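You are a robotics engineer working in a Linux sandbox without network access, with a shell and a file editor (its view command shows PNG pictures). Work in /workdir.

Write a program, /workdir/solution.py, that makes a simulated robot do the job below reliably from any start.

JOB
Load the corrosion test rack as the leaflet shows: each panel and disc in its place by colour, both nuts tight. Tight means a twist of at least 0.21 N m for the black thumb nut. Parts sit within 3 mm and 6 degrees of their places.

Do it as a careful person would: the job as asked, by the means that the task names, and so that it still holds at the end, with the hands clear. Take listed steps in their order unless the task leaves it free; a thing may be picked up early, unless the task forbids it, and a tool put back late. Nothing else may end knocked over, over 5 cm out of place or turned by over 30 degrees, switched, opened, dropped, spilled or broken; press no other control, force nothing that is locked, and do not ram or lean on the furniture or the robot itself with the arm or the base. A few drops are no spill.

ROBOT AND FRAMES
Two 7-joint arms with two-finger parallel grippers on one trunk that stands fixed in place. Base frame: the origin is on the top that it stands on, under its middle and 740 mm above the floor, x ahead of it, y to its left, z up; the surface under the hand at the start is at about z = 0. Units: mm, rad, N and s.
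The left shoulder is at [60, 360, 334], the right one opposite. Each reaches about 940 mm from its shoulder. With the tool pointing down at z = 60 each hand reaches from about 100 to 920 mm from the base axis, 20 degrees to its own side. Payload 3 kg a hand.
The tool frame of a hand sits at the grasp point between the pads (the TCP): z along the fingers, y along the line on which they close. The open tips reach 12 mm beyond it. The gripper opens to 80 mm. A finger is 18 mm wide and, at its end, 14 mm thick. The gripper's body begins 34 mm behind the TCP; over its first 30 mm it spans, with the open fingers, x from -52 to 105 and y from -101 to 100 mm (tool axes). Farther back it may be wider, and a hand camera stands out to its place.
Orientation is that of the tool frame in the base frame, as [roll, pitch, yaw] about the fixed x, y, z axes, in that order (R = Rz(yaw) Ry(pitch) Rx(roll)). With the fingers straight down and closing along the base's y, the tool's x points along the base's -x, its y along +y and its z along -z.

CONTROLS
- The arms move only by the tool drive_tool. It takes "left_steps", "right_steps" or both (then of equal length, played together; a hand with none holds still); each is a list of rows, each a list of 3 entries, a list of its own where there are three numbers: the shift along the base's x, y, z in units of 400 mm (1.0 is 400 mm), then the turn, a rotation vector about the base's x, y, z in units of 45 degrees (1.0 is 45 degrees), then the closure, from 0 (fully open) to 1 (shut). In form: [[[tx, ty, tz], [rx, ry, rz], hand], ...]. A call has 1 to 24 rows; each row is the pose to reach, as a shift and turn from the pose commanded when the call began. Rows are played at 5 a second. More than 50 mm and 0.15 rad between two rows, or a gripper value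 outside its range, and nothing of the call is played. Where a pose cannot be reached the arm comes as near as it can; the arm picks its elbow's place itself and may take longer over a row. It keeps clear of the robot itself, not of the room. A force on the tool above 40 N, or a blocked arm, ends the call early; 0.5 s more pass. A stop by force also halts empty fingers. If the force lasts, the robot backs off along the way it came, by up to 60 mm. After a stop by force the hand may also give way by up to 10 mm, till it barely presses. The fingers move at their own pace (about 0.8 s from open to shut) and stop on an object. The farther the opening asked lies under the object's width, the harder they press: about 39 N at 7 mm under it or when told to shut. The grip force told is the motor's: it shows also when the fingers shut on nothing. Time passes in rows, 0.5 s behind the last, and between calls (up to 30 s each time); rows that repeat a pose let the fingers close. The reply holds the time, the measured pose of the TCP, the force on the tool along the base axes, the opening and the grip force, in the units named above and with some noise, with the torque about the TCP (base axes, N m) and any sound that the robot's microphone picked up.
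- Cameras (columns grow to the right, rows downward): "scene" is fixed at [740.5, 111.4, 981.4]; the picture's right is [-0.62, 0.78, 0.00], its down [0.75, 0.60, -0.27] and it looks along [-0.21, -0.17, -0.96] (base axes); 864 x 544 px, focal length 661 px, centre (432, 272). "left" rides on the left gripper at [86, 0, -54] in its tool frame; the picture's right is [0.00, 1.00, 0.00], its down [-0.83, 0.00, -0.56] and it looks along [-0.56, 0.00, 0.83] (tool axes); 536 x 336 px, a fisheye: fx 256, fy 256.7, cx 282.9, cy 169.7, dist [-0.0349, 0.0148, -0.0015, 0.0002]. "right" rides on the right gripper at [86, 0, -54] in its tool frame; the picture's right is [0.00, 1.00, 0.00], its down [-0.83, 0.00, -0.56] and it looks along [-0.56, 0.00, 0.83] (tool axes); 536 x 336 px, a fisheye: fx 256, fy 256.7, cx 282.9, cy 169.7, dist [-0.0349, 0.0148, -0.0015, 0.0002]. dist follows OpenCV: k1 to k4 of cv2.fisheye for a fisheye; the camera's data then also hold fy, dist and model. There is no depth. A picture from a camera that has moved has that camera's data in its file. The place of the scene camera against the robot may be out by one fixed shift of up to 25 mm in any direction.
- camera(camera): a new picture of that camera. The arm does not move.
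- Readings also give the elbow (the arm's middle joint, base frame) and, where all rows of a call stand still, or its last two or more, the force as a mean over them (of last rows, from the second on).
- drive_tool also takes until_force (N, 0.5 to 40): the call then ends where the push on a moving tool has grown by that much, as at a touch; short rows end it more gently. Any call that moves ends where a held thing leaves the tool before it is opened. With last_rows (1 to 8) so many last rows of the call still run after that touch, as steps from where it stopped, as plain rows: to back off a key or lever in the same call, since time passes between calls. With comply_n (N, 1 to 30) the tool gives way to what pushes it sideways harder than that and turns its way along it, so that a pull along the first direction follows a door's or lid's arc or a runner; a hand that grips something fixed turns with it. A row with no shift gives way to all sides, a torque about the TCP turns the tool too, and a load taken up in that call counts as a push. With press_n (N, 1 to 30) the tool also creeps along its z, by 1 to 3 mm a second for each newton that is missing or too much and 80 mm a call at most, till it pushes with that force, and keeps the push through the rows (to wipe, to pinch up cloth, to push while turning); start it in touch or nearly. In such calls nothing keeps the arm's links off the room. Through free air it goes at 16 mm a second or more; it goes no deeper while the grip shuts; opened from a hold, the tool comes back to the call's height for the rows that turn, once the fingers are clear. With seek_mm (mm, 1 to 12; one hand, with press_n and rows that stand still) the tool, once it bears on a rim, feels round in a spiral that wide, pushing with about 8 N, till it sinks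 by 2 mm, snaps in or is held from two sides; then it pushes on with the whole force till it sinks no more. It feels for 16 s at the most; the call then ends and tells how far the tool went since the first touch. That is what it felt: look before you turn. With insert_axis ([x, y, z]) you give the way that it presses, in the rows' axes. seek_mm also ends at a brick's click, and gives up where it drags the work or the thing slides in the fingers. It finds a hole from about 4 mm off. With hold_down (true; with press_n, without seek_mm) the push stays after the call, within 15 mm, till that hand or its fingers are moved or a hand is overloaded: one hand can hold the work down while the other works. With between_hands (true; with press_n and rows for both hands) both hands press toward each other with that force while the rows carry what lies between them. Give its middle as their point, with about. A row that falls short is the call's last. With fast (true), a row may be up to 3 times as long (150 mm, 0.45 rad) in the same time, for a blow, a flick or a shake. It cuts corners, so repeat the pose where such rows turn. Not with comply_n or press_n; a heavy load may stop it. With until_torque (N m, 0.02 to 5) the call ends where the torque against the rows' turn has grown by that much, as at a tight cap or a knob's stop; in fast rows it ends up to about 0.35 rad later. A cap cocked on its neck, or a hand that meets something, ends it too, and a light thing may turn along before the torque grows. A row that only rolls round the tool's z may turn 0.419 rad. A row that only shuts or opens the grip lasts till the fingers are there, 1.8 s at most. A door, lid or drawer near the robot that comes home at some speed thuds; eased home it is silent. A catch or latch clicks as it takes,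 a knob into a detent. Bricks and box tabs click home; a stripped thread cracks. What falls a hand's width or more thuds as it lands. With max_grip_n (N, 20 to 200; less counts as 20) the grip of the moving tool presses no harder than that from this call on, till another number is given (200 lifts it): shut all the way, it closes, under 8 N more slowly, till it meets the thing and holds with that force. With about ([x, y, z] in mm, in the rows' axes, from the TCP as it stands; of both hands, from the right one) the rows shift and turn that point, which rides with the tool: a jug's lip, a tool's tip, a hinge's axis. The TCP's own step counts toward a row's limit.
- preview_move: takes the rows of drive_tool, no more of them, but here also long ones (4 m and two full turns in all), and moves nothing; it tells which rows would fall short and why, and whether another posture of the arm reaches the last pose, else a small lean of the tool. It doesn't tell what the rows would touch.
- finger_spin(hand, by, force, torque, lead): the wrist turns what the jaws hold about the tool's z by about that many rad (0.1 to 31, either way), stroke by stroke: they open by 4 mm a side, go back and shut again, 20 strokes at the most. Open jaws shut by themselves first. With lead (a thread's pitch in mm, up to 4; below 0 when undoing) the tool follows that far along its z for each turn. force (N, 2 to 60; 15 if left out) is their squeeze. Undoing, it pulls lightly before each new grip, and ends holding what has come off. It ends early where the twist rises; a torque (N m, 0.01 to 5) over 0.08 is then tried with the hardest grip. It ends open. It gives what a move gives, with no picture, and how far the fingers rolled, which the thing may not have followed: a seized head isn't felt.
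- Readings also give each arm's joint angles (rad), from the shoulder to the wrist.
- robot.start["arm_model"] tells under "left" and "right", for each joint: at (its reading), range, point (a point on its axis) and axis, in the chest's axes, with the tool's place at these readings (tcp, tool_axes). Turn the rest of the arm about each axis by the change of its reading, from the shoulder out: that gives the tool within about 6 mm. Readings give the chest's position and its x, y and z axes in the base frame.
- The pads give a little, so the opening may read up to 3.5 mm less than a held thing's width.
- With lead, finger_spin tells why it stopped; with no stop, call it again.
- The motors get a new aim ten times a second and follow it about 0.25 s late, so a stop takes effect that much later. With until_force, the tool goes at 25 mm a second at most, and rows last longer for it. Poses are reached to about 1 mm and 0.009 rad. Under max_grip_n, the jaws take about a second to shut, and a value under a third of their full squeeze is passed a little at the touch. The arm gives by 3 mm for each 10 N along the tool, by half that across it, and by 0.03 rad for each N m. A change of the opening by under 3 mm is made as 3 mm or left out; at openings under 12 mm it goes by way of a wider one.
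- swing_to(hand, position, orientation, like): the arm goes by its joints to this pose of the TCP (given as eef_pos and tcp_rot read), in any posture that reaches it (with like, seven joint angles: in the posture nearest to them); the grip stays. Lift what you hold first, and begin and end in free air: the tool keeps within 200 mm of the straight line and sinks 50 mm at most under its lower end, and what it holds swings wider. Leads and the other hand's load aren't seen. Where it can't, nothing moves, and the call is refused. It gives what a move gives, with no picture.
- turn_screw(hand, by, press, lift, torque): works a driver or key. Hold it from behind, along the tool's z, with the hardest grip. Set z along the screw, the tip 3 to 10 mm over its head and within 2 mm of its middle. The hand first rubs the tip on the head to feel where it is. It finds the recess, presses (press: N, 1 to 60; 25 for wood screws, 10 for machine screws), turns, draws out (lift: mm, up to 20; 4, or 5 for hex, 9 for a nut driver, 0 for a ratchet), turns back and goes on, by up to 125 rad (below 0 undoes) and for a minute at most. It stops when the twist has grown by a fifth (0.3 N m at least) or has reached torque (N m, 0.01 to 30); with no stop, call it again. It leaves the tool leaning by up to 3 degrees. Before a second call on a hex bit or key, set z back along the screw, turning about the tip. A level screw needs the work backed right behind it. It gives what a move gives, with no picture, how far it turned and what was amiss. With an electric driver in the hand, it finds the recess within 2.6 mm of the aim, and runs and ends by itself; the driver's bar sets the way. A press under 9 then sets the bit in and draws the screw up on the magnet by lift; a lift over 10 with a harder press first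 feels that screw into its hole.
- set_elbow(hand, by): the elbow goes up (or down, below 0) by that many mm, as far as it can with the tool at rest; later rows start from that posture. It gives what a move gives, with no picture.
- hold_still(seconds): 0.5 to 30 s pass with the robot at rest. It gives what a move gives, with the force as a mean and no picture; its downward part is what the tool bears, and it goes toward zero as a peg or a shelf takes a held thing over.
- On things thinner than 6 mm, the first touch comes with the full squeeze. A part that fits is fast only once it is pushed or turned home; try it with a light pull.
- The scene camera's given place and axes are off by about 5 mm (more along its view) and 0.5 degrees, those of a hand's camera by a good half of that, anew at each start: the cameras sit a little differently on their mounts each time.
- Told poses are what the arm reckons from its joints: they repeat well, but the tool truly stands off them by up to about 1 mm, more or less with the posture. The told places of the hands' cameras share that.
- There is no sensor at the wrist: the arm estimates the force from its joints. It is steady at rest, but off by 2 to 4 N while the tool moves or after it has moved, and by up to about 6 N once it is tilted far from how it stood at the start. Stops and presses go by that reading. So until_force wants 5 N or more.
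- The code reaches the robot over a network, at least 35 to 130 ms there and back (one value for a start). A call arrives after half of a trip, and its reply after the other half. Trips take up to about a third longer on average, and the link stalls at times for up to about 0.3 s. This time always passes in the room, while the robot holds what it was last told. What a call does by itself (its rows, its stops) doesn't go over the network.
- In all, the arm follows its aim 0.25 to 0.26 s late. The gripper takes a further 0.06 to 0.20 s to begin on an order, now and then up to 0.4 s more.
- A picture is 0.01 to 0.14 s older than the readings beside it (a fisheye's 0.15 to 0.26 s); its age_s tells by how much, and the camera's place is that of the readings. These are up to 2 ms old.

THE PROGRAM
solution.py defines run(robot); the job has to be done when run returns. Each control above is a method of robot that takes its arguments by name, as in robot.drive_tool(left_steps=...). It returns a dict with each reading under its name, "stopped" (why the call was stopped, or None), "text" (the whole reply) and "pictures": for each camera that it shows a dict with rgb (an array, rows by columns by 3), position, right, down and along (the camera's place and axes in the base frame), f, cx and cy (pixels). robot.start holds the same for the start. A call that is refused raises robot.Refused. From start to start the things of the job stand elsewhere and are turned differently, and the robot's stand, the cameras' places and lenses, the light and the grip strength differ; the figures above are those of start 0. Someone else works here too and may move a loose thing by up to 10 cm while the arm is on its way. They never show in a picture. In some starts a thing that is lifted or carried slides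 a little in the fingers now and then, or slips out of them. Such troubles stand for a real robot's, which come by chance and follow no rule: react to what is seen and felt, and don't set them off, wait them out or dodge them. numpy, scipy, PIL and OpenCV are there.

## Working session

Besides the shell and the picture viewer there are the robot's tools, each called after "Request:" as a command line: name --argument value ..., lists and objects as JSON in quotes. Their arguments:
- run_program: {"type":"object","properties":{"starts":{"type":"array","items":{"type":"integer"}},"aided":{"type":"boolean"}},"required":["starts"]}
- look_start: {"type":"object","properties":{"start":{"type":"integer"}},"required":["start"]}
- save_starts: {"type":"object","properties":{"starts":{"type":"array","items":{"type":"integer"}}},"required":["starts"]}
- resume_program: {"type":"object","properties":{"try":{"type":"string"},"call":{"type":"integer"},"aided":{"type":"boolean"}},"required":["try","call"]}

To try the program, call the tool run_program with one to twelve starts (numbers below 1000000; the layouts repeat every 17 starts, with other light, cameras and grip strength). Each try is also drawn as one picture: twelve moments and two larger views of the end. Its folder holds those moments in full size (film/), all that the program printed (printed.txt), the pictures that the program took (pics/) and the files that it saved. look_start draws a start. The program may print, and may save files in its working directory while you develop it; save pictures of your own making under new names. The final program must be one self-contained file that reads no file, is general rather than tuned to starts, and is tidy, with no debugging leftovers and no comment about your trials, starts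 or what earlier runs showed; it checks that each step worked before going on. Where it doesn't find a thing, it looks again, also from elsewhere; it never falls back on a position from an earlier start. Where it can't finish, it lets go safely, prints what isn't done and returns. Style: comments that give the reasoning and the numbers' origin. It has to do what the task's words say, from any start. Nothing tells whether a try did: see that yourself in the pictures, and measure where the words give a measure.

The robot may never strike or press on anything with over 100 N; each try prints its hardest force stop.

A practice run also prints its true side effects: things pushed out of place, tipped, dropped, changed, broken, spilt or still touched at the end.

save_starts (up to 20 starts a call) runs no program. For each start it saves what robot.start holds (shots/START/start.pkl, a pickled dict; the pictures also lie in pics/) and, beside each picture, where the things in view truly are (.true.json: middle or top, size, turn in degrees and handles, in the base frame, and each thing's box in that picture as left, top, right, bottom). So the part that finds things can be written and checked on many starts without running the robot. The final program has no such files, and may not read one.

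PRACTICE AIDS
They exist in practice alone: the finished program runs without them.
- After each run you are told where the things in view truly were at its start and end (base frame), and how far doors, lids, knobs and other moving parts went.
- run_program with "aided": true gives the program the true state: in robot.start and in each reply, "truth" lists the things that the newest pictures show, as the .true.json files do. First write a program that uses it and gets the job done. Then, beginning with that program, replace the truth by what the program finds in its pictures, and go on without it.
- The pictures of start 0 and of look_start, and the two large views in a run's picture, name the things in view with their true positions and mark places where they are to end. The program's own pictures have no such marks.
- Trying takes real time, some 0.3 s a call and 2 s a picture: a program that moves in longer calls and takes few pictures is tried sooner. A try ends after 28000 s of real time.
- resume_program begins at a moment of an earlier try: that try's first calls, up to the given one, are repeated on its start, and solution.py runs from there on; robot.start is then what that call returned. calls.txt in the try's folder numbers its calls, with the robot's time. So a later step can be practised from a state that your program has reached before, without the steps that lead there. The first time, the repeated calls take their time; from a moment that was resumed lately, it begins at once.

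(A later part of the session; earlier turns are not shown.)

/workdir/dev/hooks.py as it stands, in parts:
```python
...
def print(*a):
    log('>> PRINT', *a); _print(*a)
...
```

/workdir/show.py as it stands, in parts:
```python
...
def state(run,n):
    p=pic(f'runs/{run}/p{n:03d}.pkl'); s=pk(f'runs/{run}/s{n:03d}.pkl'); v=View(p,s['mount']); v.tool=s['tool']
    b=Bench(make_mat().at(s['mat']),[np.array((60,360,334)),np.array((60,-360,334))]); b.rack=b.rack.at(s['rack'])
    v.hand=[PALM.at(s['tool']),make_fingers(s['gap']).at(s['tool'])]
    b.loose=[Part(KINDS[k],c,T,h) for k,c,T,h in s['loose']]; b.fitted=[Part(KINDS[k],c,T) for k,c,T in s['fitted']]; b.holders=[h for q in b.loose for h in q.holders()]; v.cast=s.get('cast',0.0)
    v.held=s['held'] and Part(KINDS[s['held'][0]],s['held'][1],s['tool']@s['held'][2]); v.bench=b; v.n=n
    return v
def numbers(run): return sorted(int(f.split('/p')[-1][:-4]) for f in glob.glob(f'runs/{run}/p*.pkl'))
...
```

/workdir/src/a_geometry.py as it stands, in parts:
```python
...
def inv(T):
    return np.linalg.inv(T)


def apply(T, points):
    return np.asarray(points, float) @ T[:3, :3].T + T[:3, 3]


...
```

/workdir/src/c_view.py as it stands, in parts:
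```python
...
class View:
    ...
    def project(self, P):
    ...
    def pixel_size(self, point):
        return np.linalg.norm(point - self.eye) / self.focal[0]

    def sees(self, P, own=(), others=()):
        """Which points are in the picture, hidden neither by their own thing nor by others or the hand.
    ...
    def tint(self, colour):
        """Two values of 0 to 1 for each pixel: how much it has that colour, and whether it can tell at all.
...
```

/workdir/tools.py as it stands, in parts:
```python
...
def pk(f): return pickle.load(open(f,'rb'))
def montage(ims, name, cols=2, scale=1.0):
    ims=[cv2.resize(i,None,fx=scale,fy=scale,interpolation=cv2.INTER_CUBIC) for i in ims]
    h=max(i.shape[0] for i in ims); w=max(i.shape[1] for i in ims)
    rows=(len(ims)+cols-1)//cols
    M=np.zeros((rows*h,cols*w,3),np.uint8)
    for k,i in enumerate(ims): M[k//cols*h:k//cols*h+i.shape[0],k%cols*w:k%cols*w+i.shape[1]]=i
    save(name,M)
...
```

```bash
cd /workdir && cat > t2.py <<'E'
from show import *
P=np.array([745,-118,16.]); ims=[]
for run in ('038_start128','026_start111'):
    N=numbers(run); vs=[state(run,n) for n in N[:26]]; m={}
    for v in vs: m[pk(f'runs/{run}/p{v.n:03d}.pkl')['side']]=v
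    sel=[v for v in vs if v.sees(P[None])[0]]; sel=sorted(sel,key=lambda v:v.n)[:7]
    for v in sel:
        ref=m[pk(f'runs/{run}/p{v.n:03d}.pkl')['side']]; v.cast=ref.cast; v.bench=ref.bench; v.pose=v.told@inv(ref.told)@ref.pose
        uv=v.project(P); s=v.pixel_size(P); r=60/s
        M=np.array([[110/r,0,110-uv[0]*110/r],[0,110/r,110-uv[1]*110/r]])
        a=cv2.warpAffine(v.rgb,M,(220,220),flags=cv2.INTER_CUBIC); t=v.tint('white'); t=(np.dstack([t[...,0],t[...,0],0.5*t[...,0]+0.5*(1-t[...,1])])*255).astype(np.uint8)
        a=np.vstack([a,cv2.warpAffine(t,M,(220,220))]); cv2.putText(a,f'{run[-3:]}:{v.n}',(3,15),0,0.5,(255,0,0),1); ims.append(a)
    print(run,apply(inv(v.bench.mat.pose),P))
montage(ims,'m.png',7,1)
E
python3 t2.py; cat tools.py | head -60; cat bm.py b1.py
```

```text
038_start128 [ 139.78542396 -320.25120779   16.        ]
026_start111 [ 140.15640336 -319.28947902   16.        ]
import pickle, json, numpy as np, cv2
def load(s): return pickle.load(open(f'/workdir/shots/{s}/start.pkl','rb'))
def truth(s): return json.load(open(f'/workdir/shots/{s}/pics/000_scene.true.json'))['things']
def save(name, rgb): cv2.imwrite('/workdir/v/'+name, np.ascontiguousarray(rgb[...,::-1]))
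def pk(f): return pickle.load(open(f,'rb'))
def montage(ims, name, cols=2, scale=1.0):
    ims=[cv2.resize(i,None,fx=scale,fy=scale,interpolation=cv2.INTER_CUBIC) for i in ims]
    h=max(i.shape[0] for i in ims); w=max(i.shape[1] for i in ims)
    rows=(len(ims)+cols-1)//cols
    M=np.zeros((rows*h,cols*w,3),np.uint8)
    for k,i in enumerate(ims): M[k//cols*h:k//cols*h+i.shape[0],k%cols*w:k%cols*w+i.shape[1]]=i
    save(name,M)
class Cam:
    def __init__(s,p):
        s.p=np.array(p['position'],float); s.R=np.array([p['right'],p['down'],p['along']],float).T
        u,_,vt=np.linalg.svd(s.R); s.R=u@vt
        s.f=p['f']; s.fy=p.get('fy',p['f']); s.cx=p['cx']; s.cy=p['cy']; s.k=p.get('dist') if p.get('model')=='fisheye' else None
        s.rgb=p.get('rgb')
    def proj(s,P):
        q=(np.asarray(P,float)-s.p)@s.R
        if s.k is None: return np.stack([s.f*q[...,0]/q[...,2]+s.cx,s.fy*q[...,1]/q[...,2]+s.cy],-1)
        r=np.hypot(q[...,0],q[...,1])+1e-12; t=np.arctan2(r,q[...,2]); k=s.k
        td=t*(1+k[0]*t**2+k[1]*t**4+k[2]*t**6+k[3]*t**8)
        return np.stack([s.f*td*q[...,0]/r+s.cx,s.fy*td*q[...,1]/r+s.cy],-1)
    def ray(s,uv):
        uv=np.asarray(uv,float); x=(uv[...,0]-s.cx)/s.f; y=(uv[...,1]-s.cy)/s.fy
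        if s.k is None: d=np.stack([x,y,np.ones_like(x)],-1)
        else:
            td=np.hypot(x,y)+1e-12; t=td.copy(); k=s.k
            for _ in range(8): t=td/(1+k[0]*t**2+k[1]*t**4+k[2]*t**6+k[3]*t**8)
            d=np.stack([np.sin(t)*x/td,np.sin(t)*y/td,np.cos(t)],-1)
        d=d@s.R.T; return d/np.linalg.norm(d,axis=-1,keepdims=True)
    def on(s,uv,z):
        d=s.ray(uv); return s.p+d*((z-s.p[2])/d[...,2])[...,None]
    def warp(s,o,ex,ey,w,h,res=0.25):
        X,Y=np.meshgrid(np.arange(0,w,res),np.arange(0,h,res))
        P=np.asarray(o,float)+X[...,None]*np.asarray(ex,float)+Y[...,None]*np.asarray(ey,float)
        uv=s.proj(P).astype(np.float32)
        return cv2.remap(s.rgb,uv[...,0],uv[...,1],cv2.INTER_CUBIC)
def tri(obs):
    A=np.zeros((3,3)); b=np.zeros(3)
    for c,uv in obs:
        d=c.ray(uv); M=np.eye(3)-np.outer(d,d); A+=M; b+=M@c.p
    P=np.linalg.solve(A,b); return P,[np.round(c.proj(P)-uv,1) for c,uv in obs]
from scipy.spatial.transform import Rotation as Rot
from scipy.optimize import least_squares
from scipy import ndimage as ndi
def fixed(p,m):
    c=Cam(p); c.p=c.p+c.R@m[:3]; c.R=c.R@Rot.from_rotvec(m[3:6]).as_matrix(); return c
def circle(c,r,n=60,ax=(0,0,1)):
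    ax=np.array(ax,float); ax/=np.linalg.norm(ax); e1=np.cross(ax,[0.3,1,0.1]); e1/=np.linalg.norm(e1); e2=np.cross(ax,e1)
    a=np.arange(n)*2*np.pi/n
    return np.asarray(c,float)+r*(np.cos(a)[:,None]*e1+np.sin(a)[:,None]*e2), (-np.sin(a)[:,None]*e1+np.cos(a)[:,None]*e2)
def edges(cam,P,T,rng=5):
    uv=cam.proj(P); t=cam.proj(P+0.2*T)-uv; t/=np.linalg.norm(t,axis=1,keepdims=True); n=np.stack([t[:,1],-t[:,0]],1)
    s=np.arange(-rng-1,rng+1.01,0.25)
    G=uv[:,None]+s[None,:,None]*n[:,None]
    im=cv2.GaussianBlur(cam.rgb.astype(np.float32),(0,0),0.7)
    pr=cv2.remap(im,G[...,0].astype(np.float32),G[...,1].astype(np.float32),cv2.INTER_CUBIC)
    g=np.linalg.norm(pr[:,4:]-pr[:,:-4],axis=2); ss=s[2:-2]
# benchmark data: survey pictures of earlier runs with calibrated mounts + truth
from tools import *
import glob, os, sys, time
g=src(); globals().update(g)
KINDS={k.name:k for k in (PANEL,DISC,SPACER,NUT,TUBE,FUNNEL,CUP)}
SH=[np.array((60,360,334)),np.array((60,-360,334))]
def survey(run, upto=None):
    s=int(run.split('start')[1])
    if run.startswith('009'):
        vs=views_of(g,run); mo=pk('mounts9.pkl')[s]
        b=Bench(make_mat().at(matpose(g,s)),SH); b.rack=b.rack.at(matpose(g,s)@shift(-39.7,1))
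    else:
        N=sorted(int(f.split('/p')[-1][:-4]) for f in glob.glob(f'runs/{run}/p*.pkl')); vs=[]; mo={}
        L=open(f'runs/{run}/log.txt').read().split('\n'); k=next((i for i,l in enumerate(L) if l.startswith('>> find')),len(L))
        last=max(int(l[1:].split()[0]) for l in L[:k] if l.startswith('#'))
        for n in N:
            if not os.path.exists(f'runs/{run}/s{n:03d}.pkl'): continue
            st=pk(f'runs/{run}/s{n:03d}.pkl'); p=pk(f'runs/{run}/p{n:03d}.pkl'); mo[p['side']]=st['mount']
            if n<=(upto or last):
                p=pic(f'runs/{run}/p{n:03d}.pkl'); v=View(p); v.side=p['side']; v.n=n; v.hand=[PALM.at(st['tool']),make_fingers(st['gap']).at(st['tool'])]; vs.append(v)
        if os.path.exists(f'runs/{run}/mounts.pkl'): mo=pk(f'runs/{run}/mounts.pkl')
        b=Bench(make_mat().at(matpose(g,s)),SH); b.rack=b.rack.at(matpose(g,s)@shift(-39.7,1))
    for v in vs: v.pose=v.told@mo[v.side]; v.bench=b
    return s,vs,b
def true_parts(s):
    out=[]
    for t in truth(s%17):
        n=t['name'].split(); kind=KINDS[n[-1]]; c='white' if kind is SPACER else n[0]; T=shift(*t['centre'])
        if kind is PANEL: T=T@turn(Z,t['yaw']-90)
        if kind is SPACER and t.get('tilt',0)>45: T=T@turn(Z,t['yaw']+90)@turn(Y,90)
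        out.append(Part(kind,c,T,kind is not SPACER))
    return out
RUNS=[f'009_start{s}' for s in (35,36,37,38,39,40,41,48,49)]+[f'015_start{s}' for s in (0,52,64,65,66,67)]
def cast_from(views,b):
    P=apply(b.mat.pose,list(itertools.product(range(-130,131,12),range(-325,326,12),[8.5])))
    return np.median(np.vstack([sample(v.chroma(),v.project(P[v.sees(P,[],[b.rack])])) for v in views]),0)
_survey=survey
def survey(run,upto=None):
    s,vs,b=_survey(run,upto)
    for side in ('left','right'):
        own=[v for v in vs if v.side==side]; c=b.cast(own[:3])
        for v in own: v.cast=c
    return s,vs,b
from bm import *
from collections import Counter
runs=[RUNS[int(a)] for a in sys.argv[1:]]
for run in runs:
    s,vs,b=survey(run); T=true_parts(s); t0=time.time(); out=[]
    need=Counter((q.part.kind,q.part.colour) for q in leaflet_steps()); need[CUP,'white']=1
    for kind,colour in sorted(need,key=lambda k:(k[1] in('white','steel','black'),-k[0].half)):
        n=need[kind,colour]; r=find_parts(kind,colour,n,vs,b); txt=[]
        for i,(p,l) in enumerate(r):
            tr=[q for q in T if q.kind is kind and q.colour==colour]
            e=min([np.linalg.norm(q.place-p.place) for q in tr]) if tr else -1
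            if i<n or l>0.3: txt.append(('|' if i==n else '')+f'{l:.2f}'+(f'({e:.0f})' if e>2.5 else '')+(f't{p.tilt:.0f}' if p.tilt>3 else '')+('!H' if kind.holder and not p.held_up else ''))
            if i<n: (b.holders.append(p) if kind is CUP else b.add(p))
        out.append(f'{colour[:2]}{kind.name[0]}:'+','.join(txt)+(' MISSING' if len(r)<n else ''))
    print(run,f'{time.time()-t0:.0f}s',' '.join(out),flush=True)
```

View /workdir/v/m.png

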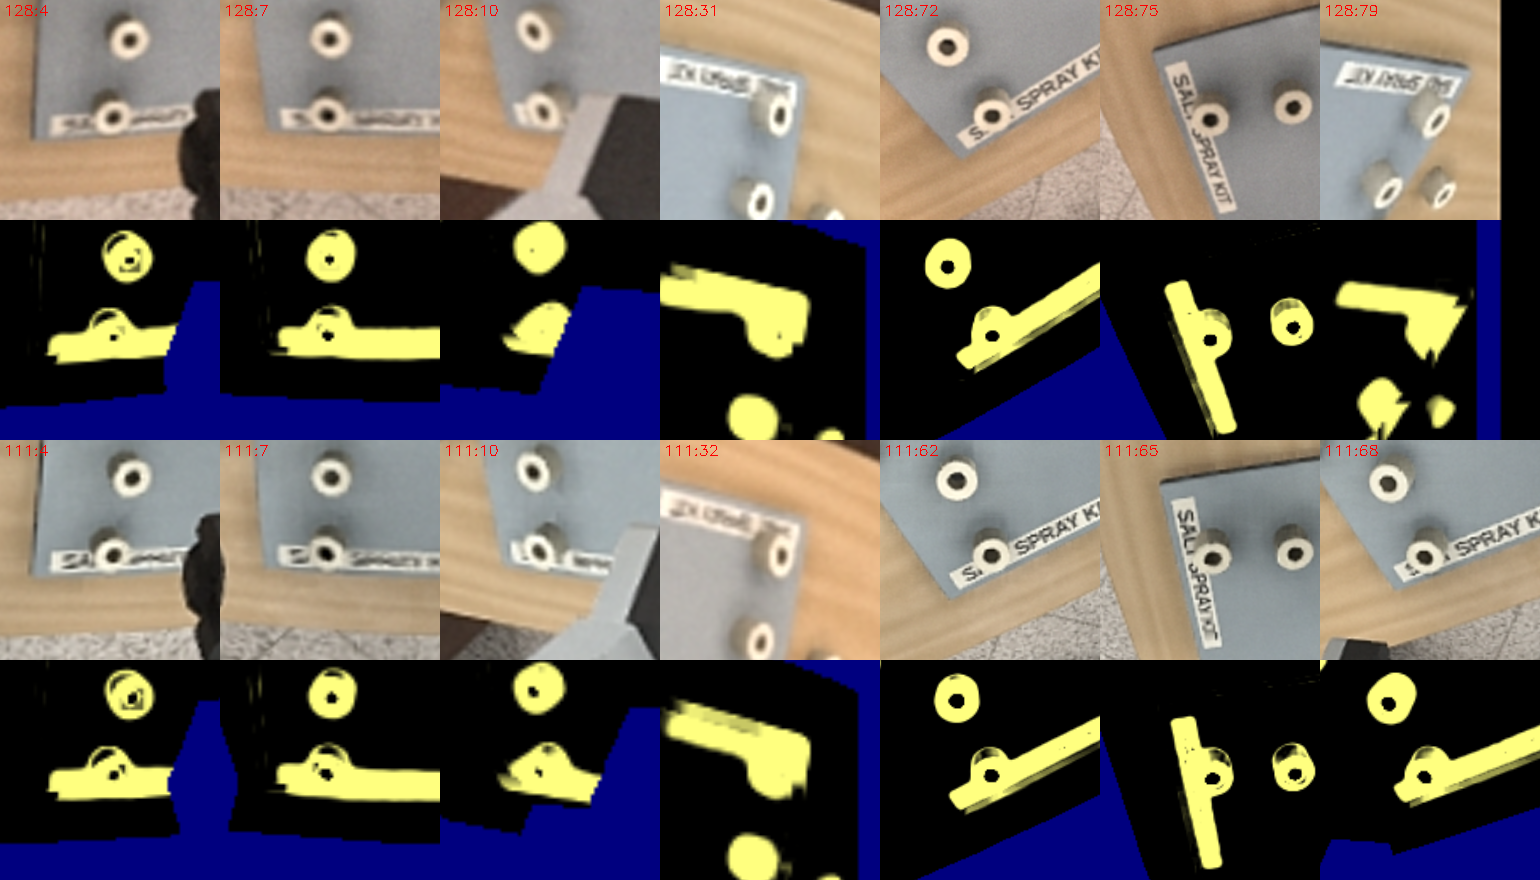

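```bash
cd /workdir && ls && wc -l src/*.py
```

```text
__pycache__
b1.py
b2.py
b3.py
b4.py
bm.py
build.sh
c1.py
c2.py
c3.py
c4.py
cal1.py
calL0.npy
calR0.npy
calR0b.npy
dev
e.py
ed.py
ends.py
exp
final_v2h.py
fit_rack.py
lw.py
m2.py
mix.py
mounts9.pkl
np1.py
o1.txt
o2.txt
pics
runs
shots
show.py
sl.py
solution.py
src
src_v1
src_v2e
src_v2f
src_v2h
start0
t1.py
t10.py
t11.py
t12.py
t13.py
t14.py
t15.py
t16.py
t17.py
t18.py
t19.py
t2.py
t20.py
t3.py
t4.py
t5.py
t6.py
t7.py
t8.py
t9.py
tools.py
tp.py
tw.py
v
   232 src/a_geometry.py
   225 src/b_kit.py
   208 src/c_view.py
   106 src/d_fit.py
   277 src/e_find.py
   203 src/f_arm.py
   174 src/g_plan.py
   749 src/h_job.py
  2174 total
```

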